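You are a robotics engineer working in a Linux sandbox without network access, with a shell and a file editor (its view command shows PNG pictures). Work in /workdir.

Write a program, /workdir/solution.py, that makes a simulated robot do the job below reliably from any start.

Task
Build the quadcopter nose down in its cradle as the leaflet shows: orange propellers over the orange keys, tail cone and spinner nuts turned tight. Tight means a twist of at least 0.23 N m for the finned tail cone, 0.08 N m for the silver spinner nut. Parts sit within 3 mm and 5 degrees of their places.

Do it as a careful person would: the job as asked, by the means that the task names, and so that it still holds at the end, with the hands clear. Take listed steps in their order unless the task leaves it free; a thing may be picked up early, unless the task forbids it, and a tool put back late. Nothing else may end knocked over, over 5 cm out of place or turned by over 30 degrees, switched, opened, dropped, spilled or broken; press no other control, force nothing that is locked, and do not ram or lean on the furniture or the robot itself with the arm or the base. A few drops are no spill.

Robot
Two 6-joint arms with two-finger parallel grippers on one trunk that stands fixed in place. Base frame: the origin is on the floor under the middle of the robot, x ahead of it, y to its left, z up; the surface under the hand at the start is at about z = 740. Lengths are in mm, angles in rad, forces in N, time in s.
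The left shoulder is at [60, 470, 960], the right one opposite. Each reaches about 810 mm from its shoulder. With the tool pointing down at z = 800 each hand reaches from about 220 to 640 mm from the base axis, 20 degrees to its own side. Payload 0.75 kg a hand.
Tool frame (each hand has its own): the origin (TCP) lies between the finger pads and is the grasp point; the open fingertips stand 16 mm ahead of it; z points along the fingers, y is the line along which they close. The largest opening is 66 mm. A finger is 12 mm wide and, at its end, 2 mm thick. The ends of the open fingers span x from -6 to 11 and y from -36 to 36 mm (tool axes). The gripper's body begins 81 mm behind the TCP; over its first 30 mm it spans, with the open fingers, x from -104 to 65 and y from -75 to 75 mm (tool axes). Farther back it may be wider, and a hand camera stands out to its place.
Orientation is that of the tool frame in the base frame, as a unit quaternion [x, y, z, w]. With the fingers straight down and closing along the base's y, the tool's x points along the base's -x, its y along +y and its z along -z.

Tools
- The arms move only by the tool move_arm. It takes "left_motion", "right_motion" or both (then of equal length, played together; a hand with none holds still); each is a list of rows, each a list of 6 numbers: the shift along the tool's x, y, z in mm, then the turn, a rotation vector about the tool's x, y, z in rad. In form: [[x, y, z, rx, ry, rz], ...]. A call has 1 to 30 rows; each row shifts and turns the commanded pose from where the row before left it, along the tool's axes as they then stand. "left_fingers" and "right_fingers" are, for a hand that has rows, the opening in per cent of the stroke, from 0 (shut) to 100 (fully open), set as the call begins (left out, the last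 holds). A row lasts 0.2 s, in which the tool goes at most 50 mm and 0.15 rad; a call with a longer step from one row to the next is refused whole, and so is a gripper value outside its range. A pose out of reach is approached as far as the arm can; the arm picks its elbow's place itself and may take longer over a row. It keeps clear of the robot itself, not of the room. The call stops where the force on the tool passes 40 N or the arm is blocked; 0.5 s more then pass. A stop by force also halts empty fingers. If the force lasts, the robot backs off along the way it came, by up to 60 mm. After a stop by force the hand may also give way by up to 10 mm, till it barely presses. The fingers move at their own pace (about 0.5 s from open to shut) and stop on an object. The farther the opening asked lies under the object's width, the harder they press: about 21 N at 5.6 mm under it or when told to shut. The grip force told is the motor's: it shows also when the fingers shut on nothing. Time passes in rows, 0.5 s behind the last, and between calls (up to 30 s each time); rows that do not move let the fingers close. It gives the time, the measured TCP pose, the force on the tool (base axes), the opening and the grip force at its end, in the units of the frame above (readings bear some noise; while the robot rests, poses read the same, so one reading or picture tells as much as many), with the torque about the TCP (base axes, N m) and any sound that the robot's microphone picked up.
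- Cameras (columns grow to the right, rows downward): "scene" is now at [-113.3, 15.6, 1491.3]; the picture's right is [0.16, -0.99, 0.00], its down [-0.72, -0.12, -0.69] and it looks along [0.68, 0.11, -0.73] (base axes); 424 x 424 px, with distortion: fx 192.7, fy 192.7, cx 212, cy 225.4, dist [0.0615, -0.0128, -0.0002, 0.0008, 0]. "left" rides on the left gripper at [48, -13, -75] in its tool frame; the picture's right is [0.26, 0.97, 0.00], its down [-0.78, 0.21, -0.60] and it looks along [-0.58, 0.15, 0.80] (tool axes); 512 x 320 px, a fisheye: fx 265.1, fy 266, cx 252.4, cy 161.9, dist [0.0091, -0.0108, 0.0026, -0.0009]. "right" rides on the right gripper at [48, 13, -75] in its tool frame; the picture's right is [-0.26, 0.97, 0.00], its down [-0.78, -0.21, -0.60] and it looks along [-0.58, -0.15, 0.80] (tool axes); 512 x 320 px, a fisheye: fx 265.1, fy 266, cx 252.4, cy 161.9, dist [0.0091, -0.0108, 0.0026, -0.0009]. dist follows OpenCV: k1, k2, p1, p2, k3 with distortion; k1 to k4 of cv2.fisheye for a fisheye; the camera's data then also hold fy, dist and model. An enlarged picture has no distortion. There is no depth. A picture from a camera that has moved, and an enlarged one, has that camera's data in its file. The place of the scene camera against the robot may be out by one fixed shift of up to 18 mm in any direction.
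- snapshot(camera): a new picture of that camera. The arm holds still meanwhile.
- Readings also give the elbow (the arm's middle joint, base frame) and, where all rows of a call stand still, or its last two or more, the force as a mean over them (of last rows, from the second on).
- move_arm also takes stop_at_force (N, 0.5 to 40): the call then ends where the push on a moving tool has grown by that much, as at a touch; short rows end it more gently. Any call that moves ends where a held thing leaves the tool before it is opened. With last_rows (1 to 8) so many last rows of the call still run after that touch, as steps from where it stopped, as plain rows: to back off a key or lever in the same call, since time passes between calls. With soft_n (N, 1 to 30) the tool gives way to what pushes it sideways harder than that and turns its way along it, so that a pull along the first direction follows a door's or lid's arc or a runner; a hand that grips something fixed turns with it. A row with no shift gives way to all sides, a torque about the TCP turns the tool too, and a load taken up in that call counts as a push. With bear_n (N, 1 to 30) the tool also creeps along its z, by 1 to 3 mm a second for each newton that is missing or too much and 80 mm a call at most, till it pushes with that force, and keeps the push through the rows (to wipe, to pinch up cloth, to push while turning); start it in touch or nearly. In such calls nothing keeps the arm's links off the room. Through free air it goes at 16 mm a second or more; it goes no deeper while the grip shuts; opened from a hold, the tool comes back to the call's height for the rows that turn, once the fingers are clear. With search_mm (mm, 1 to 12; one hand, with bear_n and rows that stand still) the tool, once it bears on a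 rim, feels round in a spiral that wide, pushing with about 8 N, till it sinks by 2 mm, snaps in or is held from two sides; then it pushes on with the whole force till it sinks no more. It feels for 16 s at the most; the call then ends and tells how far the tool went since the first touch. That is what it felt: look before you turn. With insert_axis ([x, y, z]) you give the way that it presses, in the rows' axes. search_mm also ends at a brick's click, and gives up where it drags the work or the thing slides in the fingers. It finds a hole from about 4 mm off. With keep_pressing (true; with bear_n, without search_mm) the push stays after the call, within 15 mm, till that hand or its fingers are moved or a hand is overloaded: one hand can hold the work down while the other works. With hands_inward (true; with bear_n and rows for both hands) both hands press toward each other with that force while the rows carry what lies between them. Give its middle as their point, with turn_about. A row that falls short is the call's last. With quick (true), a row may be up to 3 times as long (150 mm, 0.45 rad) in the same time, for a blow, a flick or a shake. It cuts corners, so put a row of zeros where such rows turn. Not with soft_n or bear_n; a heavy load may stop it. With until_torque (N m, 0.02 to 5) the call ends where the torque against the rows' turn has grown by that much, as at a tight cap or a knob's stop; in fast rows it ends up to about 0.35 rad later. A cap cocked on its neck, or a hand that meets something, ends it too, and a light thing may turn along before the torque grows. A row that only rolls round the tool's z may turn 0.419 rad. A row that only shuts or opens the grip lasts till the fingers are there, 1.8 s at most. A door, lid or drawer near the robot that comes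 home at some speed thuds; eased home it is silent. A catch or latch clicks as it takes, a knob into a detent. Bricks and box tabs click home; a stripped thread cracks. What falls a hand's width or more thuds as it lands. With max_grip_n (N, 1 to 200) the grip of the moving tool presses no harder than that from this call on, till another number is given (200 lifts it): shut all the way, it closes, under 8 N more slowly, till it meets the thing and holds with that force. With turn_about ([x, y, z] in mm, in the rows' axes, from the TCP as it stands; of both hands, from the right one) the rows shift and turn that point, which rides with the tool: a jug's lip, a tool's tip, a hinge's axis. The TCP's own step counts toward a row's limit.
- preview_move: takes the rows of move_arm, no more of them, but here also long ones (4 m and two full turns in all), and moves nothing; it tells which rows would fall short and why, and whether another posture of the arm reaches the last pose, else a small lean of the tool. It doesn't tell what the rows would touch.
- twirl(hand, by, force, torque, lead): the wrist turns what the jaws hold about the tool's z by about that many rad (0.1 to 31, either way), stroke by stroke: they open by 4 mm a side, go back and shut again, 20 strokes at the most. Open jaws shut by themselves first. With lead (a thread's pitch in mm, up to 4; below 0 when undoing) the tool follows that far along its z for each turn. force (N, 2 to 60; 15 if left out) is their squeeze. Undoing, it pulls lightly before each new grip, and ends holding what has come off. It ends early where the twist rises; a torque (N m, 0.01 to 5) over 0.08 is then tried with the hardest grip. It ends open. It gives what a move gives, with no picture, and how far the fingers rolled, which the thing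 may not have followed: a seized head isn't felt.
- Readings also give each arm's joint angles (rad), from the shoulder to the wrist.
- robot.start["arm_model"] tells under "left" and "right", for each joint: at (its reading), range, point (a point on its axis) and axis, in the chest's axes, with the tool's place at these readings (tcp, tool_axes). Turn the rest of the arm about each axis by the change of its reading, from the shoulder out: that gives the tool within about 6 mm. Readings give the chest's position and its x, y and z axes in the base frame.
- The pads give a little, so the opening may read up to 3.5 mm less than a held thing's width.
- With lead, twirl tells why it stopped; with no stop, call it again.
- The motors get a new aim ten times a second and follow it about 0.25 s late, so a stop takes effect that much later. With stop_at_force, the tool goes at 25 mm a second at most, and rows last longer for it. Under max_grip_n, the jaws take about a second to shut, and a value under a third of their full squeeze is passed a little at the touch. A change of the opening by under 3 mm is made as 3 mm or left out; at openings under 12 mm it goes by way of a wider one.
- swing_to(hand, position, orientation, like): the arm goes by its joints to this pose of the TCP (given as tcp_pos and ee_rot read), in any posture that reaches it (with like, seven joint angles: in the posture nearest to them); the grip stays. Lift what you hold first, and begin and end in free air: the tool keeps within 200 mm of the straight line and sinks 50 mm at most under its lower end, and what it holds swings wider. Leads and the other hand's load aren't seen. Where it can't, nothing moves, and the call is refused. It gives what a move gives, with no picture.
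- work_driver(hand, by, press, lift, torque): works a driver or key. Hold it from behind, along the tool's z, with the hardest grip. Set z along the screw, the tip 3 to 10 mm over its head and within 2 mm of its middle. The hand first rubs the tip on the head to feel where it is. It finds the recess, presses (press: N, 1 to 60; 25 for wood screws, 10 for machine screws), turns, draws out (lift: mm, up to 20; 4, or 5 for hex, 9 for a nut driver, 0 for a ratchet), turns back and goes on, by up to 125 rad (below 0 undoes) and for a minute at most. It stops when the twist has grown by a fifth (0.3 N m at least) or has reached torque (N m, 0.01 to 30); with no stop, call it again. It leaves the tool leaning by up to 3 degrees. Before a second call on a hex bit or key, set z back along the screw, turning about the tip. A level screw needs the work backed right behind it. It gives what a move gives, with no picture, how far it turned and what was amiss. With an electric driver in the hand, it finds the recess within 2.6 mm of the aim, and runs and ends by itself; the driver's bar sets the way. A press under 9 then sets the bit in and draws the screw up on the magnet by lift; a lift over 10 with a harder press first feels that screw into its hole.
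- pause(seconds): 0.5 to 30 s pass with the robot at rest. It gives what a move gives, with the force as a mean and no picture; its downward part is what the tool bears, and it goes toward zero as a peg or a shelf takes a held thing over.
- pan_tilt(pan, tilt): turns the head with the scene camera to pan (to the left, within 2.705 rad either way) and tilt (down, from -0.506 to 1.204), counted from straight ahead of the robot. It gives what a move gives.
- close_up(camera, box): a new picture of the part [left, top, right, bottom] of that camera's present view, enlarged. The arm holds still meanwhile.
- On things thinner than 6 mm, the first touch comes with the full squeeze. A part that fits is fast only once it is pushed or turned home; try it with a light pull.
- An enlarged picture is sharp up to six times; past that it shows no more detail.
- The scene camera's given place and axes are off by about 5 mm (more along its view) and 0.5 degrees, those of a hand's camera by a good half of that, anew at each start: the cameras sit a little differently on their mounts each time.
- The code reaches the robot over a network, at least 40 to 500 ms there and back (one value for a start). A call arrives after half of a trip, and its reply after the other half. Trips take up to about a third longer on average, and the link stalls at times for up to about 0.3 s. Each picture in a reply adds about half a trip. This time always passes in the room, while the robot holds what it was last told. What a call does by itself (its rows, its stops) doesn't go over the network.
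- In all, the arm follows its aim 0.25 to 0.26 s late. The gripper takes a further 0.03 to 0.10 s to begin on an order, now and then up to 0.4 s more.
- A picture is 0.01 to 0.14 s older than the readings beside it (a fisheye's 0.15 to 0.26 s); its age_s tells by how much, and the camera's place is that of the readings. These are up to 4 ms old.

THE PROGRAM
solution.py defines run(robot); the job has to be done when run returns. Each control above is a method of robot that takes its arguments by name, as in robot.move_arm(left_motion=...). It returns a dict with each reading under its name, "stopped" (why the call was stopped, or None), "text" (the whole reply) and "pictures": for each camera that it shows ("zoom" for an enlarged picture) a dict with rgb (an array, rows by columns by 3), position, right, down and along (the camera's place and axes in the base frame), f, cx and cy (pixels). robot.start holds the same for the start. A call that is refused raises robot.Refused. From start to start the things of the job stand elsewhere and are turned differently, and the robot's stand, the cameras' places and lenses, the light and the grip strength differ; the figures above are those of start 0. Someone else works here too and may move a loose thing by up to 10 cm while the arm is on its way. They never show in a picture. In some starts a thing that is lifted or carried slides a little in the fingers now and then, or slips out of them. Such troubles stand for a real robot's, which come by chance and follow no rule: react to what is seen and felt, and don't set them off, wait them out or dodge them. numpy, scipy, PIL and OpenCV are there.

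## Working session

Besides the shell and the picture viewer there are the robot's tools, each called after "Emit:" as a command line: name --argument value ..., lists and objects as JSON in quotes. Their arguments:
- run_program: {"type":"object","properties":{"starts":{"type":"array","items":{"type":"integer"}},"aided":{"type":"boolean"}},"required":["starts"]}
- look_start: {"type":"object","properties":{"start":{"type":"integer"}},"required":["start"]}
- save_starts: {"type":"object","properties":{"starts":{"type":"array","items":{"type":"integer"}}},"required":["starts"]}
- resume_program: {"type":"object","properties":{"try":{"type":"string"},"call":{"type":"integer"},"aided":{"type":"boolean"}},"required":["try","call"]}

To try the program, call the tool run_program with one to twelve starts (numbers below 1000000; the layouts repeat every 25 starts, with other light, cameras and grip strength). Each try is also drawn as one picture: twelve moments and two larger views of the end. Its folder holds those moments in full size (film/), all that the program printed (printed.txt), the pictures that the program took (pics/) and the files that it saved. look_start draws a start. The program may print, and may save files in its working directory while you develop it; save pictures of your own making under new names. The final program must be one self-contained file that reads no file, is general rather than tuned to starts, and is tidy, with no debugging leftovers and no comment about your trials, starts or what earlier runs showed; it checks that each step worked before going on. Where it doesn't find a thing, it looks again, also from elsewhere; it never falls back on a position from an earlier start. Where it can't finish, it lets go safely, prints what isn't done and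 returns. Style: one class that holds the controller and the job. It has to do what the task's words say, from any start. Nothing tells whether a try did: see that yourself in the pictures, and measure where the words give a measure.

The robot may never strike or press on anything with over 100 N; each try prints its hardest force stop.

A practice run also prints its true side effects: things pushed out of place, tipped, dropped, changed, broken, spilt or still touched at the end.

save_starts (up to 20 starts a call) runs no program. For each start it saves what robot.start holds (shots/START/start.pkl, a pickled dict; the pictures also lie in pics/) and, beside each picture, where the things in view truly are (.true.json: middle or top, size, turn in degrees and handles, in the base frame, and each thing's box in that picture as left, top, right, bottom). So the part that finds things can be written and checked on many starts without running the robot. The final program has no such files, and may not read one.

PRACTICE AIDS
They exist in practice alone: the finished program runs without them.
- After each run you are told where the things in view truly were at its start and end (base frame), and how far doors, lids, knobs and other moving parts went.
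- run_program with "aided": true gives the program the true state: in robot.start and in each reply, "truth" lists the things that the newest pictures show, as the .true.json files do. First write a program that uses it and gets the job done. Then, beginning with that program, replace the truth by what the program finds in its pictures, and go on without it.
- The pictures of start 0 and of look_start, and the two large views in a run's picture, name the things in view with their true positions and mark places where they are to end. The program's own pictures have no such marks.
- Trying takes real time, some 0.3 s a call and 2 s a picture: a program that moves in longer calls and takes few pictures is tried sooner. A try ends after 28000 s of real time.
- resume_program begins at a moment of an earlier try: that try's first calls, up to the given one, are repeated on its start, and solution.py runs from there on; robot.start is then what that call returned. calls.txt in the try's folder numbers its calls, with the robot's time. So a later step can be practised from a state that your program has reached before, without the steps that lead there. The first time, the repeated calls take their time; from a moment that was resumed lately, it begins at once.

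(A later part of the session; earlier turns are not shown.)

```bash
cd /workdir; cat src/d_vision.py src/e_estimate.py
```

```text
# ---------------------------------------------------------------- fitting shapes to the edges in a picture

BINS = 8


def told_pose(data):
    """The camera's pose as the picture's data give it."""
    U, _, V = np.linalg.svd(np.c_[data["right"], data["down"], data["along"]])
    return pose(U @ V, data["position"])


def lens_pixels(lens, points):
    """Where points in the camera's axes show in its plain picture."""
    r = np.maximum(np.hypot(points[:, 0], points[:, 1]), 1e-6)
    angle = np.arctan2(r, points[:, 2])
    if len(lens["dist"]) == 5:
        angle = np.tan(np.minimum(angle, 1.0))
    bent = angle * (1 + lens["dist"][0] * angle ** 2 + lens["dist"][1] * angle ** 4)
    return (lens["cx"], lens["cy"]) + lens["f"] * points[:, :2] * (bent / r)[:, None]


def make_picture(data):
    """An enlarged (hence pinhole) picture, in tones that make the grain about even."""
    tone = np.sqrt(data["rgb"].astype(np.float32) + 4)
    grey = tone.mean(2)
    tone = np.dstack([grey, 0.6 * (tone[..., 0] - tone[..., 2]), 0.9 * (tone[..., 1] - grey)])
    smooth = cv2.GaussianBlur(tone, (0, 0), 1.0)
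    grain = np.median(np.linalg.norm(smooth[::3, 2::3][:, :100] - smooth[::3, :-2:3][:, :100], axis=2)) / 2
    return SimpleNamespace(rgb=data["rgb"], tone=tone, smooth=smooth, grain=max(grain, 0.012), f=data["f"],
                           centre=np.array([data["cx"], data["cy"]]) - 0.5, size=np.array(grey.shape[::-1]),
                           told=told_pose(data), maps={})


def project(picture, points):
    """Pixels of points given in the camera's axes."""
    return picture.centre + picture.f * points[..., :2] / np.maximum(points[..., 2:], 1e-3)


def edge_maps(picture, level):
    """For each of BINS directions, how near each pixel is to an edge of that direction; it reaches 2 ** level px."""
    if "ridges" not in picture.maps:
        gx = cv2.Sobel(picture.smooth, cv2.CV_32F, 1, 0, scale=1 / 8)
        gy = cv2.Sobel(picture.smooth, cv2.CV_32F, 0, 1, scale=1 / 8)
        xx, yy, xy = (cv2.blur(cv2.transform(a * b, np.ones((1, 3))), (3, 3)) for a, b in ((gx, gx), (gy, gy), (gx, gy)))
        power = np.hypot(xx - yy, 2 * xy)
        angle = np.arctan2(2 * xy, xx - yy) / 2
        rows, cols = np.indices(power.shape, dtype=np.float32)
        peak = np.ones(power.shape, bool)
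        for sign in (1, -1):
            peak &= power >= cv2.remap(power, cols + sign * np.cos(angle), rows + sign * np.sin(angle), cv2.INTER_LINEAR)
        strength = peak * power / (power + (3.5 * picture.grain) ** 2)
        turns = angle * (BINS / np.pi)
        picture.maps["ridges"] = [(strength * np.clip(1.6 - 1.3 * np.abs(wrap(turns - k, BINS)), 0, 1)).astype(np.float32)
                                  for k in range(BINS)]
    if level not in picture.maps:
        cell = 2 ** max(level - 1, 0)
        maps = []
        for ridge in picture.maps["ridges"]:
            pooled = cv2.dilate(ridge, np.ones((cell, cell), np.uint8), anchor=(0, 0))[::cell, ::cell]
            maps.append(cv2.GaussianBlur(cv2.dilate(pooled, np.ones((3, 3), np.uint8)), (0, 0), 1.0 if level else 0.7))
        maps = np.array(maps)
        maps -= cv2.blur(maps.mean(0), (9, 9)) * 0.7
        picture.maps[level] = (np.pad(maps, ((0, 0), (1, 1), (1, 1))), cell)
    return picture.maps[level]


def edge_score(picture, level, pixels, bins):
    """The mean match of edge samples at these pixels (..., samples, 2) with the picture's edges."""
    maps, cell = edge_maps(picture, level)
    u = np.clip((pixels[..., 0] + 0.5) / cell + 1, 0, maps.shape[2] - 1).astype(np.int32)
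    v = np.clip((pixels[..., 1] + 0.5) / cell + 1, 0, maps.shape[1] - 1).astype(np.int32)
    return maps[bins, v, u].mean(-1)


def visible_edges(picture, shape, T, others=(), count=400, border=3):
    """Up to `count` samples of the edges that show when the shape stands at T in the camera's axes.

    `others` are the (shape, pose, margin) of what may stand in front of it."""
    R, eye = T[:3, :3], inv(T)[:3, 3]
    rays = eye - shape.points
    f1, f2 = (rays * shape.n1).sum(1), (rays * shape.n2).sum(1)
    rim = f1 * f2 < 0
    i = np.flatnonzero(rim | shape.sharp & (np.minimum(f1, f2) > 0.12 * np.linalg.norm(eye - shape.middle)))
    points = apply(T, shape.points[i])
    pixels = project(picture, points)
    inside = (points[:, 2] > 15) & (pixels > border).all(1) & (pixels < picture.size - 1 - border).all(1)
    i, points, pixels = i[inside], points[inside], pixels[inside]
    along = project(picture, points + shape.tangents[i] @ R.T * 0.1) - pixels
    run = np.cumsum(np.linalg.norm(along, axis=1) * 10 * shape.lengths[i])
    if len(i):
        pick = np.unique(np.floor(run / max(3.0, run[-1] / (1.6 * count))), return_index=True)[1]
        i, points, pixels, along = i[pick], points[pick], pixels[pick], along[pick]
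    seen = ~hidden(shape.points[i] + 0.5 * unit(rays[i]), eye, shape, -0.03)
    for other, U, margin in others:
        V = inv(U)
        seen[seen] = ~hidden(apply(V, points[seen] - (2 * margin + 0.5) * unit(points[seen])), V[:3, 3], other, margin)
    j = np.flatnonzero(seen)
    if len(j) > count:
        j = j[np.linspace(0, len(j) - 1, count).astype(int)]
    i, points, pixels = i[j], points[j], pixels[j]
    normals = unit(along[j])[:, ::-1] * (1, -1)
    outward = project(picture, points + np.where((f1[i] < 0)[:, None], shape.n1[i], shape.n2[i]) @ R.T * 0.1) - pixels
    normals *= np.where(rim[i] & ((outward * normals).sum(1) < 0), -1, 1)[:, None]
    bins = np.round(np.arctan2(normals[:, 1], normals[:, 0]) * BINS / np.pi).astype(int) % BINS
    return SimpleNamespace(index=i, points=shape.points[i], pixels=pixels, normals=normals, bins=bins, rim=rim[i])


def pixel_slopes(picture, T, points):
    """How the pixels of the shape's points follow a small step of its pose T: (points, 2, 6)."""
    c = apply(T, points)
    A = (T[:2, :3] - (c[:, :2] / c[:, 2:])[:, :, None] * T[2, :3]) * (picture.f / c[:, 2])[:, None, None]
    return np.concatenate([A, np.cross(points[:, None], A)], axis=2)


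def edge_peaks(picture, edges, reach):
    """The edges that the picture has across each sample, within `reach` px: their offsets and strengths."""
    s = np.arange(-reach - 2, reach + 2.1, 0.5, dtype=np.float32)
    across = edges.pixels[:, None] + s[:, None] * edges.normals[:, None]
    along = edges.normals[:, None, ::-1] * (1, -1)
    profile = sum(cv2.remap(picture.tone, (across + k * along).astype(np.float32), None, cv2.INTER_LINEAR,
                            borderMode=cv2.BORDER_REPLICATE) for k in (-2.4, -1.2, 0, 1.2, 2.4)) / 5
    kernel = np.array([[-1, -3, -4, -3, 0, 3, 4, 3, 1]], np.float32) / 24
    slope = np.linalg.norm(cv2.filter2D(profile, -1, kernel, borderType=cv2.BORDER_REPLICATE), axis=2)
    a, b, c = slope[:, 3:-5], slope[:, 4:-4], slope[:, 5:-3]
    offsets = s[4:-4] + 0.25 * (a - c) / np.minimum(a + c - 2 * b, -1e-9)
    power = np.maximum(b - picture.grain, 0) ** 2
    rival = cv2.dilate(b, np.ones((1, 13), np.uint8))
    return offsets, ((b > a) & (b >= c)) * power / (power + (2.5 * picture.grain) ** 2) * (b / (rival + 1e-9)) ** 0.5


def match_peaks(offsets, strengths, expected, width):
    """For each sample, the offset of the edge that best fits the expected one, and how well (0 to 1)."""
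    fit = strengths * np.exp(-0.5 * np.minimum(((offsets - expected[:, None]) / width) ** 2, 50))
    best = fit.argmax(1)
    rows = np.arange(len(best))
    return np.where(fit[rows, best] > 1e-6, offsets[rows, best], expected), fit[rows, best]


def search_pose(picture, shape, T, cov, others, rng, draws=1500):
    """The best pose by drawing many from the prior and then ever nearer to the best of them."""
    edges = visible_edges(picture, shape, T, others, count=130, border=-20)
    if len(edges.index) < 12:
        return T
    root = np.linalg.cholesky(cov + 1e-12 * np.eye(6))
    slopes = pixel_slopes(picture, T, edges.points) @ root
    across = np.einsum("ni,nij->nj", edges.normals, slopes)
    power, axes = np.linalg.eigh(across.T @ across / len(across))
    power = np.sqrt(power.clip(1e-9))
    if power[-1] < 1.0:
        return T
    flat = (slopes @ axes).reshape(-1, 6).T.astype(np.float32)
    level = int(np.clip(np.round(np.log2(power[-1] / 2)), 0, 4))
    u = rng.normal(size=(2 * draws, 6)) * np.where(power > 0.7 * 2 ** level, 1.3, 0.5)
    u[0] = 0
    for level in [*range(level, 0, -1), 1, 0, 0]:
        pixels = edges.pixels.astype(np.float32) + (u.astype(np.float32) @ flat).reshape(len(u), -1, 2)
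        score = edge_score(picture, level, pixels, edges.bins) - 0.004 * (u ** 2).sum(1)
        best = u[np.argsort(-score)[:draws // 40]]
        u = np.repeat(best, 40, axis=0)
        u += rng.normal(size=u.shape) * np.minimum(0.45 * 2 ** level / power, 0.5) * rng.uniform(0.2, 1.2, (len(u), 1))
        u[::40] = best
    return T @ step(root @ axes @ best[0])


def fit_pose(picture, shape, prior, cov, others=(), start=None):
    """Fits the shape's pose in the camera's axes to the picture, from a prior pose and its covariance.

    Gives the pose, the picture's own information about it (matrix and vector), and the share of the edges that
    were found; or None where too little of the shape shows."""
    T = prior if start is None else start
    stiffness = np.linalg.inv(cov + 1e-12 * np.eye(6))
    for widths in ((3.0, 2.5, 2.0, 1.5), (1.5, 1.2, 1.0), (1.0, 0.9, 0.9)):
        edges = visible_edges(picture, shape, T, others)
        if len(edges.index) < 12:
            return None
        J = np.einsum("ni,nij->nj", edges.normals, pixel_slopes(picture, T, edges.points))
        offsets, strengths = edge_peaks(picture, edges, int(2.5 * widths[0]) + 1)
        pull = stiffness @ gap(T, prior)
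        v = np.zeros(6)
        for width in widths:
            found, fit = match_peaks(offsets, strengths, J @ v, width)
            weight = fit / width ** 2 * 0.5
            H, g = J.T @ (J * weight[:, None]), J.T @ (weight * found)
            v = np.linalg.solve(H + stiffness, g + pull)
        T = T @ step(v)
    fit = match_peaks(offsets, strengths, J @ v, 1.2)[1]
    return SimpleNamespace(pose=T, information=H, pull=g - H @ v, quality=fit.mean(), count=len(fit), edges=edges,
                           fits=fit)


def best_fit(picture, shape, prior, cov, others, rng):
    """Searches and fits the pose, more often where the match is poor."""
    best = None
    for attempt in range(3):
        T = search_pose(picture, shape, prior, cov, others, rng)
        fit = fit_pose(picture, shape, prior, cov, others, search_pose(picture, shape, T, cov / 9, others, rng, 600))
        if fit and best and stride(gap(fit.pose, best.pose)) < 1.5:
            return best
        if fit and (best is None or fit.quality > best.quality):
            best = fit
        if best and best.quality > 0.75:
            break
    return best


def fit_noise(picture, shape, T):
    """The covariance of a fit's errors that no number of edge samples takes away; it is widest along the ray."""
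    ray = shape.middle - inv(T)[:3, 3]
    distance = np.linalg.norm(ray)
    blur = 0.1 + 0.15 * distance / picture.f
    cov = spread(blur, np.degrees(blur / shape.radius))
    cov[:3, :3] += np.outer(ray, ray) * (blur / shape.radius) ** 2
    A = adjoint(pose(p=shape.middle))
    return A @ cov @ A.T
# ---------------------------------------------------------------- the controller and the job

SAG = np.array([0, 2.6, 3.6, 9.0, 9.0, 9.0]) * 1e-3         # how far a joint stays off its aim, per N m of weight
FRICTION = np.array([4.8, 10.5, 7.5, 3.6, 2.6, 5.0]) * 1e-3     # and by its friction
PLAY = spread(0.25, 0.05)
Setback = RuntimeError      # raised where a step did not work out


class Builder:
    """Builds the quadcopter.

    One Kalman filter holds the errors of the joints' readings and of the cameras' mounts, and the poses of all things.
    Each of these is a node with a pose in its parent's axes, and each picture ties two nodes together."""

    def __init__(self, robot):
        self.robot, self.rng = robot, np.random.default_rng(0)
        self.P, self.nodes, self.things, self.arms = np.zeros((0, 0)), [], [], []
        pictures = robot.start["pictures"]
        self.scene = self.add_node(told_pose(pictures["scene"]), spread(11, 0.5), name="scene", lens=pictures["scene"])
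        for hand in HANDS:
            arm = self.add_node(np.eye(4), PLAY, hand=hand, held=None, command=None, read=None, errors=np.zeros(10),
                                leads=np.array([-FRICTION, FRICTION]),
                                error_block=self.add_block(np.diag(np.radians([1.2, 0.7, 0.7, 3.5, 3.5, 3.5,
                                                                               0.03, 0.05, 0.15, 0.15]) ** 2)))
            self.arms.append(arm)
        self.take_readings(robot.start)
        for arm in self.arms:
            arm.mount = inv(arm.read) @ told_pose(pictures[arm.hand])
            arm.camera = self.add_node(arm.mount, spread(2.5, 0.25), arm, name=arm.hand, lens=pictures[arm.hand])

    # ---- the estimate

    def add_block(self, cov):
        block = slice(len(self.P), len(self.P) + len(cov))
        self.P = np.pad(self.P, (0, len(cov)))
        self.P[block, block] = cov
        return block

    def add_node(self, T, cov, parent=None, **more):
        self.nodes.append(SimpleNamespace(number=len(self.nodes), pose=T, parent=parent, block=self.add_block(cov), **more))
        return self.nodes[-1]

    def add_thing(self, kind, T, cov):
        self.things.append(self.add_node(T, cov, kind=kind, shape=shape_of(*KINDS[kind].model), fitted=False))
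        return self.things[-1]

    def say(self, *words):   # DEV
        pass   # DEV

    def other(self, arm):
        return self.arms[arm is self.arms[0]]

    @staticmethod
    def error_slopes(arm, q):
        """Each joint's reading is off by a constant, and the four in the middle also by the load on them."""
        slopes = np.zeros(np.shape(q) + (10,))
        slopes[..., :6] = np.eye(6)
        slopes[..., range(1, 5), range(6, 10)] = weight_torques(arm.hand, q)[..., 1:5]
        return slopes

    def joints(self, arm):
        """The true joint angles."""
        q = inverse(arm.hand, arm.read)
        return q + self.error_slopes(arm, q) @ arm.errors

    def where(self, node):
        if hasattr(node, "hand"):
            return forward(node.hand, self.joints(node)) @ node.pose
        return node.pose if node.parent is None else self.where(node.parent) @ node.pose

    def slopes(self, node):
        """How the node's pose, in its own axes, follows the filter's state."""
        J = np.zeros((6, len(self.P)))
        if hasattr(node, "hand"):
            q, T = self.joints(node), self.where(node)
            J[:, node.error_block] = (adjoint(pose(T[:3, :3].T)) @ jacobian(node.hand, q, T[:3, 3])
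                                      @ self.error_slopes(node, q))
        elif node.parent is not None:
            J = adjoint(inv(node.pose)) @ self.slopes(node.parent)
        J[:, node.block] += np.eye(6)
        return J

    def relation(self, base, node):
        """The node's pose in the axes of another, and its slopes."""
        T = inv(self.where(base)) @ self.where(node)
        return T, self.slopes(node) - adjoint(inv(T)) @ self.slopes(base)

    def doubt(self, base, node, point=(0, 0, 0)):
        """The covariance, in the base frame's axes, of where a point of the node lies against the other node."""
        J = self.where(node)[:3, :3] @ np.c_[np.eye(3), -skew(point)] @ self.relation(base, node)[1]
        return J @ self.P @ J.T

    def absorb(self, base, node, T, information, pull=np.zeros(6)):
        """Takes in a measurement: the node stands near T in the axes of `base`."""
        total = np.zeros(len(self.P))
        for _ in range(3):
            expected, J = self.relation(base, node)
            A = self.P @ J.T
            gain = A @ np.linalg.inv(np.eye(6) + information @ J @ A)
            change = gain @ (pull + information @ (gap(expected, T) + J @ total)) - total
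            total += change
            for each in self.nodes:
                each.pose = each.pose @ step(change[each.block])
            for arm in self.arms:
                arm.errors = arm.errors + change[arm.error_block]
        self.P -= gain @ information @ A.T
        self.P = (self.P + self.P.T) / 2

    def loosen(self, node, cov):
        self.P[node.block, node.block] += cov

    def reset(self, node, parent, T, cov):
        """Forgets where the node was."""
        node.parent, node.pose = parent, T
        self.P[node.block] = self.P[:, node.block] = 0
        self.loosen(node, cov)

    def attach(self, node, parent):
        """From now on the node rides with `parent`, or with nothing."""
        node.pose, J = (self.where(node), self.slopes(node)) if parent is None else self.relation(parent, node)
        node.parent = parent
        self.P[node.block] = J @ self.P
        self.P[:, node.block] = self.P @ J.T

    def take_readings(self, reply):
        for arm in self.arms:
            before = arm.read
            arm.read = pose(Rotation.from_quat(reply[arm.hand + "_ee_rot"]).as_matrix(), reply[arm.hand + "_tcp_pos"])
            arm.opening = float(reply[arm.hand + "_grip_width"])
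            if before is not None:
                kept = np.exp(-max(stride(gap(before, arm.read)) - 0.5, 0) / 120)
                arm.pose = step(kept * gap(np.eye(4), arm.pose))
                self.P[arm.block] *= kept
                self.P[:, arm.block] *= kept
                self.loosen(arm, (1 - kept ** 2) * PLAY)
```

```bash
cd /workdir; cat src/f_see.py src/g_move.py
```

```text
    # ---- seeing

    def bodies(self, arm, q=None, opening=None):
        """The (shape, pose) of the arm's fingers, palm, forearm and upper arm."""
        T, points, axes = chain(arm.hand, self.joints(arm) if q is None else q)
        return [(fingers_shape(round(max(arm.opening if opening is None else opening, 0))), T),
                (shape_of(palm_model, SIDE[arm.hand]), T),
                (shape_of(link_model, 290, 38), aim(points[2], points[3] - points[2], axes[1])),
                (shape_of(link_model, 330, 50), aim(points[1], points[2] - points[1], axes[1]))]

    def screens(self, camera, but=()):
        """The (shape, pose in the base frame, margin) of all that may hide something from the camera."""
        screens = [(thing.shape, self.where(thing), 0.3) for thing in self.things if thing not in but]
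        screens.append((shape_of(stand_model), np.eye(4), 3.0))
        for arm in (arm for arm in self.arms if arm not in but):
            fingers, *rest = self.bodies(arm)
            screens += [(*fingers, 1.2)] + [(*body, 3.0) for body in rest if camera is not arm.camera]
        return screens

    def enlarge(self, camera, points, border=6):
        """An enlarged picture that holds the points, or None where they are out of view."""
        lens = camera.lens
        size = np.array(lens["rgb"].shape[1::-1])
        pixels = lens_pixels(lens, apply(inv(self.where(camera)), points))
        low, high = np.maximum(pixels.min(0) - border, 0), np.minimum(pixels.max(0) + border, size)
        if (high - low).min() < 2 * border:
            return None
        side = int(np.clip((high - low).max(), size[0] / 6, size[1]))
        corner = np.clip((low + high - side) / 2, 0, size - side).astype(int)
        reply = self.robot.close_up(camera=camera.name, box=[*corner.tolist(), *(corner + side).tolist()])
        picture = make_picture(reply["pictures"]["zoom"])
        if camera.parent is not None:
            camera.parent.read = picture.told @ inv(camera.parent.mount)
        return picture

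    def in_view(self, camera, thing, points):
        """Those of the thing's points, in the base frame, that the camera can see but for the thing itself."""
        C, lens = self.where(camera), camera.lens
        points = apply(self.where(thing), points)
        pixels = lens_pixels(lens, apply(inv(C), points))
        points = points[((pixels > 0) & (pixels < lens["rgb"].shape[1::-1])).all(1)]
        for shape, T, _ in self.screens(camera, [thing]):
            points = points[~hidden(apply(inv(T), points), apply(inv(T), C[:3, 3]), shape, -0.3)]
        return points

    def look(self, camera, *things, slack=None):
        """Fits each of the things to a new picture of it; the first may have moved by `slack`.

        Tells whether the first was found, or gives None if it could not be in view."""
        found = []
        for thing in things:
            points, fit = self.in_view(camera, thing, landmarks(thing.shape)), None
            if len(points) >= 12:
                reach = 2.5 * np.sqrt(np.linalg.eigvalsh(self.doubt(camera, thing, thing.shape.middle))[-1]) + 2
                reach += 0 if slack is None else min(np.sqrt(np.trace(slack[:3, :3])), 12)
                picture = self.enlarge(camera, (points[:, None] + reach * np.r_[np.eye(3), -np.eye(3)]).reshape(-1, 3))
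                fit = picture and self.measure(picture, camera, thing, slack)
            found.append(fit)
            slack = None
        return found[0]

    def measure(self, picture, camera, thing, slack=None):
        """Fits one thing to the picture and takes the result in. It also tries whether the thing has moved."""
        expected, J = self.relation(camera, thing)
        cov, noise = J @ self.P @ J.T, fit_noise(picture, thing.shape, expected)
        to_camera = inv(self.where(camera))
        screens = [(shape, to_camera @ T, margin) for shape, T, margin in self.screens(camera, [thing])]
        fit = best_fit(picture, thing.shape, expected, cov + noise, screens, self.rng)
        if fit is None or fit.count < 25:
            return None
        if fit.quality < 0.8 and slack is not None:
            moved = best_fit(picture, thing.shape, expected, cov + noise + slack, screens, self.rng)
            if moved and moved.quality > fit.quality + 0.06 and moved.count > 0.6 * fit.count:
                fit = moved
        self.seen(picture, camera, thing, expected, fit)
        if fit.quality < 0.45:
            return False
        off = gap(expected, fit.pose)
        fit.surprise = off @ np.linalg.solve(cov + noise, off)
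        if fit.surprise > 25:
            self.loosen(thing, 4 * np.outer(off, off) + (0 if slack is None else slack))
        soften = np.linalg.inv(np.eye(6) + fit.information @ noise)
        self.absorb(camera, thing, fit.pose, soften @ fit.information, soften @ fit.pull)
        return fit

    def seen(self, *details):   # DEV
        pass   # DEV

    def viewpoints(self, arm, spot, things, distance, count=2000):
        """Clear postures from which the camera looks at the spot: their costs, eyes, and the shares of the things
        round the spot that are in view."""
        rays = unit(self.rng.normal(size=(count, 3)) * (1, 1, 0.8))
        rays[:, 2] = -np.abs(rays[:, 2])
        ranges = distance * np.exp(self.rng.uniform(-0.2, 0.9, count))
        right = unit(np.cross(unit(spot - shoulder(arm.hand)) + 0.6 * self.rng.normal(size=(count, 3)) + Z, rays))
        eyes = spot - rays * ranges[:, None]
        cameras = pose(np.stack([right, np.cross(rays, right), rays], 2) @ rx(self.rng.uniform(-0.38, -0.15, count)), eyes)
        q = inverse(arm.hand, cameras @ inv(arm.mount))
        cost = self.strain(arm, q) + 2 * np.abs(np.log(ranges / distance)) + 0.35 * np.abs(q - self.joints(arm)).max(1)
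        i = np.argsort(cost + self.rng.uniform(0, 1, count))[:min(np.isfinite(cost).sum(), 160)]
        margin = self.margin(arm) + 5
        i = i[self.clearance(arm, q[i], self.obstacles(arm), margin, STROKE) >= margin]
        shares = []
        for thing in things:
            points = apply(self.where(thing), landmarks(thing.shape))
            points = points[np.argsort(np.linalg.norm(points - spot, axis=1))[:60:3]]
            local = apply(inv(cameras[i]), points).reshape(-1, 3)
            pixels = lens_pixels(arm.camera.lens, local)
            seen = ((pixels > 0) & (pixels < arm.camera.lens["rgb"].shape[1::-1])).all(1)
            seen &= ~hidden(apply(arm.mount, local), arm.mount[:3, 3], fingers_shape(round(STROKE)), 2.0)
            sources, sinks = np.tile(points, (len(i), 1)), np.repeat(eyes[i], len(points), 0)
            for shape, T, _ in self.screens(arm.camera, [thing, arm]):
                seen &= ~hidden(apply(inv(T), sources), apply(inv(T), sinks), shape, -0.3)
            shares.append(seen.reshape(len(i), len(points)).mean(1))
        return q[i], cost[i], eyes[i], np.min(shares, axis=0)

    def watch(self, arms, spot, things, distance, unlike=()):
        """Brings a camera to see the things at the spot, along a ray unlike the given ones. Gives its arm, or None."""
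        choices = []
        for arm in arms:
            q, cost, eyes, shares = self.viewpoints(arm, spot, things, distance)
            rays = unit(spot - eyes)
            cost += 1.5 * np.abs(rays[:, 2] + 0.55) - 2.5 * np.log(shares + 0.01)
            for ray in unlike:
                cost += 3 * (rays @ ray) ** 4
            choices += [(cost[i], arm, q[i]) for i in np.argsort(cost)[:3] if shares[i] > 0.2]
        for _, arm, q in sorted(choices, key=lambda choice: choice[0]):
            if self.travel(arm, q, STROKE):
                return arm
        return None

    def inspect(self, thing, arms, base=None, within=1.0, point=None, slack=None, views=4):
        """Looks at the thing from ever new sides, till a point of it is known that well, on its own or against
        `base`, and a view has borne out those before. Tells whether it was found."""
        point = thing.shape.middle if point is None else point
        things, rays, found = [thing] + [base] * (base in self.things), [], 0
        for _ in range(views):
            spot = apply(self.where(thing), point)
            arm = self.watch(arms, spot, things, 105 + min(thing.shape.radius, 70), rays)
            if arm is None:
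                break
            rays.append(unit(spot - self.where(arm.camera)[:3, 3]))
            fit = self.look(arm.camera, *things, slack=slack)
            found += bool(fit)
            if (fit and fit.surprise < 14 and fit.quality > 0.6
                    and np.linalg.eigvalsh(self.doubt(base or arm, thing, point))[-1] < within ** 2):
                break
        return found > 0

    # ---- moving

    def call(self, name, **arguments):
        reply = getattr(self.robot, name)(**arguments)
        self.take_readings(reply)
        return reply

    def anchor(self, arm):
        """Makes the commanded pose a known one, where the arm stands."""
        q = inverse(arm.hand, arm.read)
        q = q - SAG * weight_torques(arm.hand, q)
        arm.command = forward(arm.hand, q)
        self.call("swing_to", hand=arm.hand, position=arm.command[:3, 3].tolist(),
                  orientation=Rotation.from_matrix(arm.command[:3, :3]).as_quat().tolist(),
                  like=np.insert(q, 2, 0).tolist())

    def follow(self, arm, path, opening=None, free=True, **options):
        """Moves through true joint angles, one to a row, and aims beyond them by the joints' sag and friction.

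        In free air it learns from the miss how far each joint's aim has to lead, either way."""
        path = np.array(path)
        ways = np.clip(np.diff(path, axis=0, prepend=[self.joints(arm)]) / 0.0006, -1, 1)
        shares = np.stack([1 - ways, 1 + ways], 1) / 2
        read = path - self.error_slopes(arm, path) @ arm.errors
        rows = []
        for T in forward(arm.hand, read - SAG * weight_torques(arm.hand, read) + (shares * arm.leads).sum(1)):
            for left in range(int(stride(gap(arm.command, T)) / 46) + 1, 0, -1):
                rows.append(gap(arm.command, T) / left)
                arm.command = arm.command @ step(rows[-1])
        if opening is not None:
            options[arm.hand + "_fingers"] = float(np.clip(100 * opening / STROKE, 0, 100))
        for first in range(0, len(rows), 30):
            reply = self.call("move_arm", **{arm.hand + "_motion": np.array(rows[first:first + 30]).tolist()}, **options)
            if reply["stopped"]:
                self.anchor(arm)
                raise Setback(f"the {arm.hand} arm was stopped: {reply['stopped']}")
        miss = path[-1] - self.joints(arm)
        if free and np.abs(miss).max() > 0.02:
            self.anchor(arm)
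        elif free:
            arm.leads += miss * (0.12 + 0.38 * shares[-1] * np.abs(ways[-1]))
            half = np.clip((arm.leads[1] - arm.leads[0]) / 2, 0.5 * FRICTION, 1.6 * FRICTION)
            arm.leads = arm.leads.mean(0) + [-half, half]
        return reply

    def set_fingers(self, arm, opening, **options):
        return self.call("move_arm", **{arm.hand + "_motion": [[0] * 6],
                                        arm.hand + "_fingers": float(np.clip(100 * opening / STROKE, 0, 100))}, **options)

    def strain(self, arm, q):
        """A cost for postures near the joints' limits; beyond them it is infinite."""
        read = q - arm.errors[:6]
        spare = np.minimum(read - LOWEST, HIGHEST - read)
        cost = (np.clip(1 - spare / 0.3, 0, 1) ** 2).sum(-1) + 0.15 * np.abs(q[..., 3]) + 0.08 * np.abs(q[..., 5])
        return np.where(spare.min(-1) > 0, cost, np.inf)

    def obstacles(self, arm, but=(), other_arm=True):
        bodies = [(thing.shape, self.where(thing)) for thing in self.things
                  if thing is not arm.held and thing not in but]
        return gather(bodies + [(shape_of(stand_model), np.eye(4))] + (self.bodies(self.other(arm)) if other_arm else []))

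    def margin(self, arm):
        """The clearance for free moves, which is wider while the arm's errors are little known."""
        J = self.slopes(arm)[:3]
        return 14 + 2.5 * np.sqrt(np.linalg.eigvalsh(J @ self.P @ J.T)[-1])

    def clearance(self, arm, q, obstacles, enough, opening, load=None, floor=TABLE):
        """How far the gripper, the forearm and the load (shape, pose in the hand) stay from table and obstacles."""
        T, points, axes = chain(arm.hand, q)
        forearm = pose(np.stack([axes[:, 1], np.cross(SIDE[arm.hand] * axes[:, 3], axes[:, 1]),
                                 SIDE[arm.hand] * axes[:, 3]], 2), points[:, 2])
        bodies = [(fingers_shape(round(max(opening, 0))), T), (shape_of(palm_model, SIDE[arm.hand]), T),
                  (shape_of(link_model, 290, 38), forearm)] + ([(load[0], T @ load[1])] if load else [])
        bracket = apply(inv(forearm) @ T, (-88, 0, -135))
        out = np.where((bracket[:, 2] < 290) & (np.hypot(bracket[:, 0], bracket[:, 1]) < 80), -1.0, enough)
        for shape, poses in bodies:
            out = np.minimum(out, (poses[:, 2, :3] @ shape.corners.T).min(1) + poses[:, 2, 3] - floor)
        for shape, poses in bodies:
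            out[out > 0] = np.minimum(out[out > 0], room(shape, poses[out > 0], obstacles, enough))
        return out

    @staticmethod
    def load(arm):
        return arm.held and (arm.held.shape, arm.held.pose)

    def route(self, arm, goal, opening):
        """A clear path of joint angles to the goal, by a road map whose roads are checked as they are needed."""
        obstacles, margin = self.obstacles(arm), self.margin(arm)
        clear = functools.partial(self.clearance, arm, obstacles=obstacles, enough=margin, opening=opening,
                                  load=self.load(arm))
        ends = np.array([self.joints(arm), goal])
        end_poses, end_room = forward(arm.hand, ends), clear(ends)

        def road(a, b):
            q = np.linspace(a, b, 3 + int(np.abs(b - a) @ (600, 600, 450, 200, 200, 110) / 14))
            away = cdist(forward(arm.hand, q)[:, :3, 3], end_poses[:, :3, 3])
            needed = np.minimum(margin, (np.minimum(end_room, margin) - 1.5 + 0.08 * away).min(1))
            return np.isfinite(self.strain(arm, q[1:-1] * 0.98 + 0.01 * (LOWEST + HIGHEST))).all() and all(
                (clear(q[first::4]) >= needed[first::4]).all() for first in (2, 0, 1, 3))

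        if road(*ends):
            return ends
        raised = [shift(0, 0, up) @ T @ shift(0, 0, -back) for T in end_poses
                  for up, back in itertools.product((0, 40, 90, 160, 240), (0, 50, 110))]
        between = ends[0] + self.rng.uniform(0, 1, (50, 1)) * (ends[1] - ends[0])
        stops = np.vstack([inverse(arm.hand, np.array(raised)),
                           between + self.rng.normal(size=(50, 6)) * 0.3 - (0, 0.35, 0.15, 0, 0, 0)])
        stops = stops[np.isfinite(self.strain(arm, stops))]
        stops = np.vstack([ends, stops[clear(stops) >= min(margin, end_room.min() + 5)]])
        lengths, checked = cdist(stops * (3, 3, 2, 1, 1, 0.7), stops * (3, 3, 2, 1, 1, 0.7)) ** 1.1 + 0.25, set()
        for _ in range(70):
            before, way = dijkstra(lengths, indices=1, return_predecessors=True)[1], [0]
            while way[-1] > 1 or len(way) == 1:
                way.append(before[way[-1]])
            if way[-1] < 0:
                return None
            for a, b in zip(way, way[1:]):
                if (a, b) not in checked and not road(stops[a], stops[b]):
                    lengths[a, b] = lengths[b, a] = 0
                    break
                checked.add((a, b))
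            else:
                return stops[way]
        return None

    def travel(self, arm, goal, opening=None):
        """Goes to a posture through free air, gently at the ends and corners. Tells whether there was a way."""
        corners = self.route(arm, goal, max(arm.opening, opening or 0))
        if corners is None:
            return False
        path = []
        for a, b in zip(corners, corners[1:]):
            poses = forward(arm.hand, np.linspace(a, b, 9))
            length = max(sum(stride(gap(A, B)) for A, B in zip(poses, poses[1:])), 230 * np.abs(b - a).max())
            rows = int(length / 38 + 2.5)
            speeds = np.minimum(np.minimum(np.arange(rows) + 0.7, np.arange(rows)[::-1] + 0.5), 2)
            path.extend(a + (b - a) * (np.cumsum(speeds) / speeds.sum())[:, None])
        self.follow(arm, path, opening)
        return True

    def slide(self, arm, T, speed=8.0, **options):
        """Takes the tool straight to a pose, by so many mm a row."""
        start = self.where(arm)
        v = gap(start, T)
        shares = np.linspace(0, 1, 2 + int(stride(v) / speed))[1:]
        path = inverse(arm.hand, np.array([start @ step(v * share) for share in shares]) @ inv(arm.pose))
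        if (path - arm.errors[:6] < LOWEST - 0.13).any() or (path - arm.errors[:6] > HIGHEST + 0.08).any():
            raise Setback(f"the {arm.hand} arm does not reach")
        return self.follow(arm, path, **options)

    def settle(self, arm, T, point, within, tries=6):
        """Corrects the tool's pose till a point that rides with it stands, seen from above, where T puts it.

        Shoulder and elbow move in jerks, so small corrections are left to the other joints."""
        for left in range(tries, -1, -1):
            q, now = self.joints(arm), self.where(arm)
            miss = np.r_[apply(T, point) - apply(now, point), rlog(T[:3, :3] @ now[:3, :3].T)]
            if np.hypot(*miss[:2]) < within and abs(miss[2]) < 1.2 + within and np.linalg.norm(miss[3:]) < 0.022:
                return True
            weights = 1 / np.array([0.1, 0.1, 0.6, 0.008, 0.008, 0.008])
            J, best = jacobian(arm.hand, q, apply(now, point)) * weights[:, None], np.inf
            for moving in ([0, 3, 4, 5], [0, 1, 3, 4, 5], [0, 2, 3, 4, 5], [0, 1, 2, 3, 4, 5]):
                turn = np.linalg.solve(J[:, moving].T @ J[:, moving] + 1e4 * np.eye(len(moving)), J[:, moving].T @ (miss * weights))
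                cost = np.sum((J[:, moving] @ turn - miss * weights) ** 2) + 2.5 * len(moving)
                if cost < best:
                    best, change = cost, np.eye(6)[:, moving] @ turn
            if left:
                self.follow(arm, [q + change])
        return False

    def park(self, arm):
        rest = inverse(arm.hand, aim((270, -430 * SIDE[arm.hand], 1120), (0.25, 0, -1), -X))
        if np.abs(self.joints(arm) - rest).max() > 0.15 and not self.travel(arm, rest):
            raise Setback(f"the {arm.hand} arm finds no way to its rest")
```

```bash
cd /workdir; cat src/h_plan.py src/i_handle.py src/j_build.py; cat solution.py
```

```text
    # ---- planning grasps

    @staticmethod
    def pivoting(kind, grasps, poses):
        """A cost for the torque about the closing line that the part's weight has at these poses of it."""
        lever = np.cross(grasps[..., :3, 1], KINDS[kind].weight - apply(grasps, (PAD_X, 0, 10)))
        return np.abs((lever * poses[..., 2, :3]).sum(-1)) / 25

    def hold_costs(self, arm, thing, T, grasps, widths, rise, obstacles, enough=7):
        """What it costs to close or open these grasps on the part at T, to back off and to lift it by `rise`."""
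        tools = T @ grasps
        stations = inverse(arm.hand, np.array([tools, tools @ shift(0, 0, -20), tools @ shift(0, 0, -45),
                                               shift(0, 0, rise) @ tools]))
        strains = self.strain(arm, stations)
        cost = 0.6 * strains[0] + 0.4 * strains.max(0) + self.pivoting(thing.kind, grasps, T) + 0.6 * (1 + tools[:, 2, 2])
        cost[np.abs(stations - stations[0]).max((0, 2)) > 1.2] = np.inf
        for width, (q, needed) in itertools.product(np.unique(widths), zip(stations, (0.5, 3, 6, 4))):
            i = np.flatnonzero(np.isfinite(cost) & (widths == width))
            if len(i):
                spare = self.clearance(arm, q[i], obstacles, enough, min(width + SPARE, STROKE))
                cost[i] += np.where(spare > needed, 1.5 * (1 - spare / enough) ** 2, np.inf)
        return cost

    def options(self, arm, thing, T, rise, spins=1):
        """For each grasp of the part, the least cost of holding it at T or at its `spins` turned copies."""
        grasps, obstacles = grasps_of(thing.kind), self.obstacles(arm, [thing], other_arm=False)
        poses, widths = grasps.poses.reshape(-1, 4, 4), np.tile(grasps.widths, len(grasps.poses))
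        sector = 2 * np.pi / len(grasps.poses)
        costs = np.array([self.hold_costs(arm, thing, T @ pose(rz(angle)), poses, widths, rise, obstacles)
                          for angle in np.arange(0, sector - 1e-6, 2 * np.pi / spins)])
        return costs.min(0).reshape(grasps.poses.shape[:2])

    def pick_costs(self, arm, thing):
        return self.options(arm, thing, self.where(thing), 50) + grasps_of(thing.kind).costs

    def seat_costs(self, arm, thing, seat):
        part = KINDS[thing.kind]
        T = self.where(seat.base) @ seat.pose @ shift(0, 0, part.drop)
        return self.options(arm, thing, T, part.stroke - part.drop + part.hover, part.spins).min(0)

    def exchange(self, giver, thing, first, width, costs):
        """The best handover from the grasp `first` to a grasp of the other hand, given those grasps' costs.

        Gives its cost, the two arms' postures, and the new grasp's turn and number."""
        taker, grasps = self.other(giver), grasps_of(thing.kind)
        best = SimpleNamespace(cost=np.inf)
        turns, numbers = np.indices(grasps.poses.shape[:2]).reshape(2, -1)
        cost = costs[numbers] + grasps.costs[numbers] + 1.5 * (1 + grasps.poses[turns, numbers, :3, 2] @ first[:3, 2])
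        i = np.argsort(cost + self.rng.uniform(0, 0.7, len(cost)))[:min(np.isfinite(cost).sum(), 250)]
        hand = gather([(shape, first @ shift(0, 0, -back)) for back in (0, 25)
                       for shape in (fingers_shape(round(width)), fingers_shape(round(min(width + SPARE, STROKE))),
                                     shape_of(palm_model, SIDE[giver.hand]))])
        for back, w in itertools.product((0, 25), np.unique(grasps.widths)):
            j = i[grasps.widths[numbers[i]] == w]
            poses = grasps.poses[turns[j], numbers[j]] @ shift(0, 0, -back)
            spare = np.min([room(fingers_shape(round(opening)), poses, hand, 12) for opening in (w, min(w + SPARE, STROKE))]
                           + [room(shape_of(palm_model, SIDE[taker.hand]), poses, hand, 22) - 10], axis=0)
            cost[j] += np.where(spare > 4.5, (1 - spare / 12) ** 2, np.inf)
        i = i[np.argsort(cost[i])[:min(np.isfinite(cost[i]).sum(), 30)]]
        if not len(i):
            return best
        places = pose(Rotation.random(2500, self.rng).as_matrix(),
                      self.rng.uniform((300, -130, 1000), (480, 130, 1130), (2500, 3))) @ pose(p=-thing.shape.middle)

        def costs_at(arm, grasp):
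            q = inverse(arm.hand, np.array([places @ grasp, places @ grasp @ shift(0, 0, -45)]))
            return q[0], np.where(np.abs(q[0] - q[1]).max(-1) < 0.7,
                                  self.strain(arm, q).max(0) + self.pivoting(thing.kind, grasp, places), np.inf)

        q1, cost1 = costs_at(giver, first)
        places, q1, cost1 = (a[np.isfinite(cost1)] for a in (places, q1, cost1))
        q2, cost2 = map(np.array, zip(*(costs_at(taker, grasps.poses[turns[k], numbers[k]]) for k in i)))
        total = cost[i, None] + cost1 + cost2
        for k, p in zip(*np.unravel_index(np.argsort(total, axis=None)[:min(np.isfinite(total).sum(), 15)], total.shape)):
            around = self.obstacles(giver, [thing], other_arm=False)
            if (self.clearance(giver, q1[p][None], around, 25, STROKE, (thing.shape, inv(first))) >= 25
                    and self.clearance(taker, q2[k, p][None], around, 25, STROKE) >= 25
                    and self.clearance(taker, q2[k, p][None], gather(self.bodies(giver, q1[p])[2:]), 20, STROKE) >= 20
                    and self.clearance(giver, q1[p][None], gather(self.bodies(taker, q2[k, p])[2:]), 20, STROKE) >= 20):
                return SimpleNamespace(cost=total[k, p], posture=q1[p], turn=turns[i[k]], number=numbers[i[k]])
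        return best

    # ---- handling

    def reach(self, arm, T, opening=None):
        """Travels to a pose of the tool; the other arm makes way if need be."""
        goal, other = inverse(arm.hand, T), self.other(arm)
        body = gather(self.bodies(other))
        if other.held is None and self.clearance(arm, goal[None], body, 30, STROKE, self.load(arm), floor=0) < 30:
            self.park(other)
        if not self.travel(arm, goal, opening):
            if other.held is None:
                self.park(other)
            if not self.travel(arm, goal, opening):
                raise Setback(f"the {arm.hand} arm finds no way")

    def grip(self, arm, thing, turn, number):
        """Closes in on the part under the eye of the hand's camera, and shuts the fingers on it."""
        grasps = grasps_of(thing.kind)
        grasp, width = grasps.poses[turn, number], grasps.widths[number]
        point = np.array([PAD_X, 0, FINGERTIP - grasps.depths[number]])
        planned = self.where(thing) @ grasp
        self.reach(arm, planned @ shift(0, 0, -45), min(width + SPARE, STROKE))
        for back in (16, 0):
            if self.look(arm.camera, thing, slack=spread(4, 6)) is False and back:
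                raise Setback(f"the {thing.kind} is not where it was")
            if stride(gap(planned, self.where(thing) @ grasp) * (1, 1, 1, 0.2, 0.2, 0.2)) > 8:
                raise Setback(f"the {thing.kind} has moved")
            self.slide(arm, self.where(thing) @ grasp @ shift(0, 0, -back))
        self.settle(arm, self.where(thing) @ grasp, point, 1.0, tries=3)
        self.set_fingers(arm, 0)
        self.say('grip', thing.kind, 'width', width, arm.opening, gap(self.where(thing) @ grasp, self.where(arm)) * (1, 1, 1, 57, 57, 57))  # DEV
        if not -5.5 < arm.opening - width < 4:
            self.set_fingers(arm, min(width + SPARE, STROKE))
            raise Setback(f"the fingers missed the {thing.kind}")
        return apply(grasp, point)

    def take_along(self, arm, thing, contact):
        """From now on the part rides with the hand, its point `contact` midway between the fingers."""
        self.attach(thing, arm)
        arm.held, arm.contact, arm.grip_width = thing, contact, arm.opening
        A = adjoint(pose(thing.pose[:3, :3].T, contact))
        self.loosen(thing, A @ spread((0.7, 2, 0.7), (2, 3, 2)) @ A.T)
        across = thing.pose[1, :3]
        J = np.r_[across, np.cross(contact, across)] / 0.3
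        self.absorb(arm, thing, thing.pose, np.outer(J, J), -J * apply(thing.pose, contact)[1] / 0.3)

    def let_go(self, arm, slack=spread(1, 2)):
        """Opens the fingers; the part stays where it is, give or take `slack`."""
        thing = arm.held
        self.set_fingers(arm, min(arm.grip_width + SPARE, STROKE))
        self.attach(thing, None)
        self.loosen(thing, slack)
        arm.held = None

    def back_off(self, arm, by=45):
        self.slide(arm, self.where(arm) @ shift(0, 0, -by), 12)

    def pick(self, arm, thing, turn, number):
        self.take_along(arm, thing, self.grip(arm, thing, turn, number))
        self.slide(arm, shift(0, 0, 50) @ self.where(arm), 10)
        self.look(arm.camera, thing, slack=self.slip(arm))

    @staticmethod
    def slip(arm):
        """How the held part may have slid and swivelled in the fingers."""
        A = adjoint(pose(arm.held.pose[:3, :3].T, arm.contact))
        return A @ spread((3, 0.5, 3), (3, 10, 3)) @ A.T

    def hand_over(self, giver, plan):
        taker, thing = self.other(giver), giver.held
        self.reach(giver, forward(giver.hand, plan.posture))
        self.inspect(thing, [taker], taker, 1.0, slack=self.slip(giver))
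        contact = self.grip(taker, thing, plan.turn, plan.number)
        self.take_along(taker, thing, contact)
        self.set_fingers(giver, min(giver.grip_width + SPARE, STROKE))
        giver.held = None
        self.back_off(giver)
        for arm in self.arms:
            self.look(arm.camera, thing, slack=self.slip(taker))

    # ---- putting parts in place

    def seat_pose(self, seat, height=0.0):
        return self.where(seat.base) @ seat.pose @ shift(0, 0, height)

    def standing(self, thing, seat):
        """Where the part's leading point is against its place in the seat, and by how much the part leans."""
        D, lead = inv(self.seat_pose(seat)) @ self.where(thing), KINDS[thing.kind].lead
        return apply(D, lead) - lead, np.arccos(min(D[2, 2], 1))

    def tell(self, tag, thing, seat, arm):  # DEV
        D = inv(self.seat_pose(seat)) @ self.where(thing)  # DEV
        self.say(tag, thing.kind, self.standing(thing, seat)[0], 'rot', 57.3 * rlog(D[:3, :3] @ rz(-np.round(np.arctan2(D[1, 0], D[0, 0]) / (np.pi / 2)) * np.pi / 2)), self.last[arm.hand + '_ft_force'], arm.opening)  # DEV

    def best_spin(self, arm, seat):
        """The cost and the seat, turned the way round that suits the hand best as it holds the part."""
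        thing, part = arm.held, KINDS[arm.held.kind]
        spins = pose(rz(np.arange(part.spins) * 2 * np.pi / part.spins))
        cost = self.hold_costs(arm, thing, self.seat_pose(seat, part.drop), spins @ inv(thing.pose),
                               np.full(part.spins, round(arm.grip_width)), part.stroke - part.drop + part.hover,
                               self.obstacles(arm, other_arm=False))
        return cost.min(), SimpleNamespace(base=seat.base, pose=seat.pose @ spins[cost.argmin()])

    def tool_for(self, arm, seat, height):
        return self.seat_pose(seat, height) @ inv(arm.held.pose)

    def glance(self, thing, base, slack=None):
        """Looks at both from where the cameras are. Tells whether any of them found the first."""
        return any([self.look(camera, thing, base, slack=slack) for camera in (*(arm.camera for arm in self.arms), self.scene)])

    def line_up(self, arm, seat):
        """Brings the held part just above its seat, while the other hand's camera watches."""
        thing, part = arm.held, KINDS[arm.held.kind]
        self.reach(arm, self.tool_for(arm, seat, part.stroke + part.hover))
        for camera in (arm.camera, self.scene):
            self.look(camera, thing, seat.base, slack=self.slip(arm))
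        self.inspect(thing, [self.other(arm)], seat.base, 0.3, part.lead, self.slip(arm))
        self.slide(arm, self.tool_for(arm, seat, part.stroke + 5), 5)
        self.glance(thing, seat.base)
        self.settle(arm, self.tool_for(arm, seat, part.stroke + 3.5), apply(thing.pose, part.lead), 0.7, tries=4)

import sys; sys.path.insert(0,'/workdir/dev')
from harness import *
@guarded
def run(robot,box):
    b=Dev.resume(robot,'/workdir/runs/018_start0/ck_wing.pkl'); box.append(b); L,R=b.arms; b.verbose=0
    fu=b.named('fuselage')[0]
    bad=max(b.named('wing'),key=lambda w:w.pose[0,3]); bad.pose=pose(rx(1.57),(620,125,754)); b.park(L)
    wing=min(b.named('wing'),key=lambda w:w.pose[1,3])
    seat=SimpleNamespace(base=wing,pose=shift(0,0,17.8)); kind='orange propeller'; part=KINDS[kind]; g=grasps_of(kind)
    free=b.named(kind); S=b.seat_costs(R,free[0],seat)
    w=min(free,key=lambda w:(b.pick_costs(R,w)+S).min())
    b.say('PART',kind,w.pose[:3,3],b.inspect(w,[R],None,0.6,slack=spread(3,5)))
    c=b.pick_costs(R,w)+S; tn=np.unravel_index(c.argmin(),c.shape); G=g.poses[tn]; b.say(c.min().round(2),G[:3,3],G[:3,2],G[:3,1])
    b.pick(R,w,*tn); c,seat=b.best_spin(R,seat)
    b.line_up(R,seat); b.say('inhand',gap(G,inv(w.pose))*[1,1,1,57,57,57],np.sqrt(np.diag(b.doubt(wing,w,part.lead)))); b.tell('lined',w,seat,R)
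    b.checkpoint('prop')
    for k in range(14):
        b.slide(R,b.tool_for(R,seat,part.stroke-5),2.5,free=False); b.tell('probe',w,seat,R)
        b.glance(w,wing,b.slip(R)); b.tell('    seen',w,seat,R)
        b.slide(R,b.tool_for(R,seat,part.stroke+5),4,free=False)
        b.settle(R, b.tool_for(R,seat, part.stroke + 3.5), apply(w.pose, part.lead), 0.7, tries=3)
```

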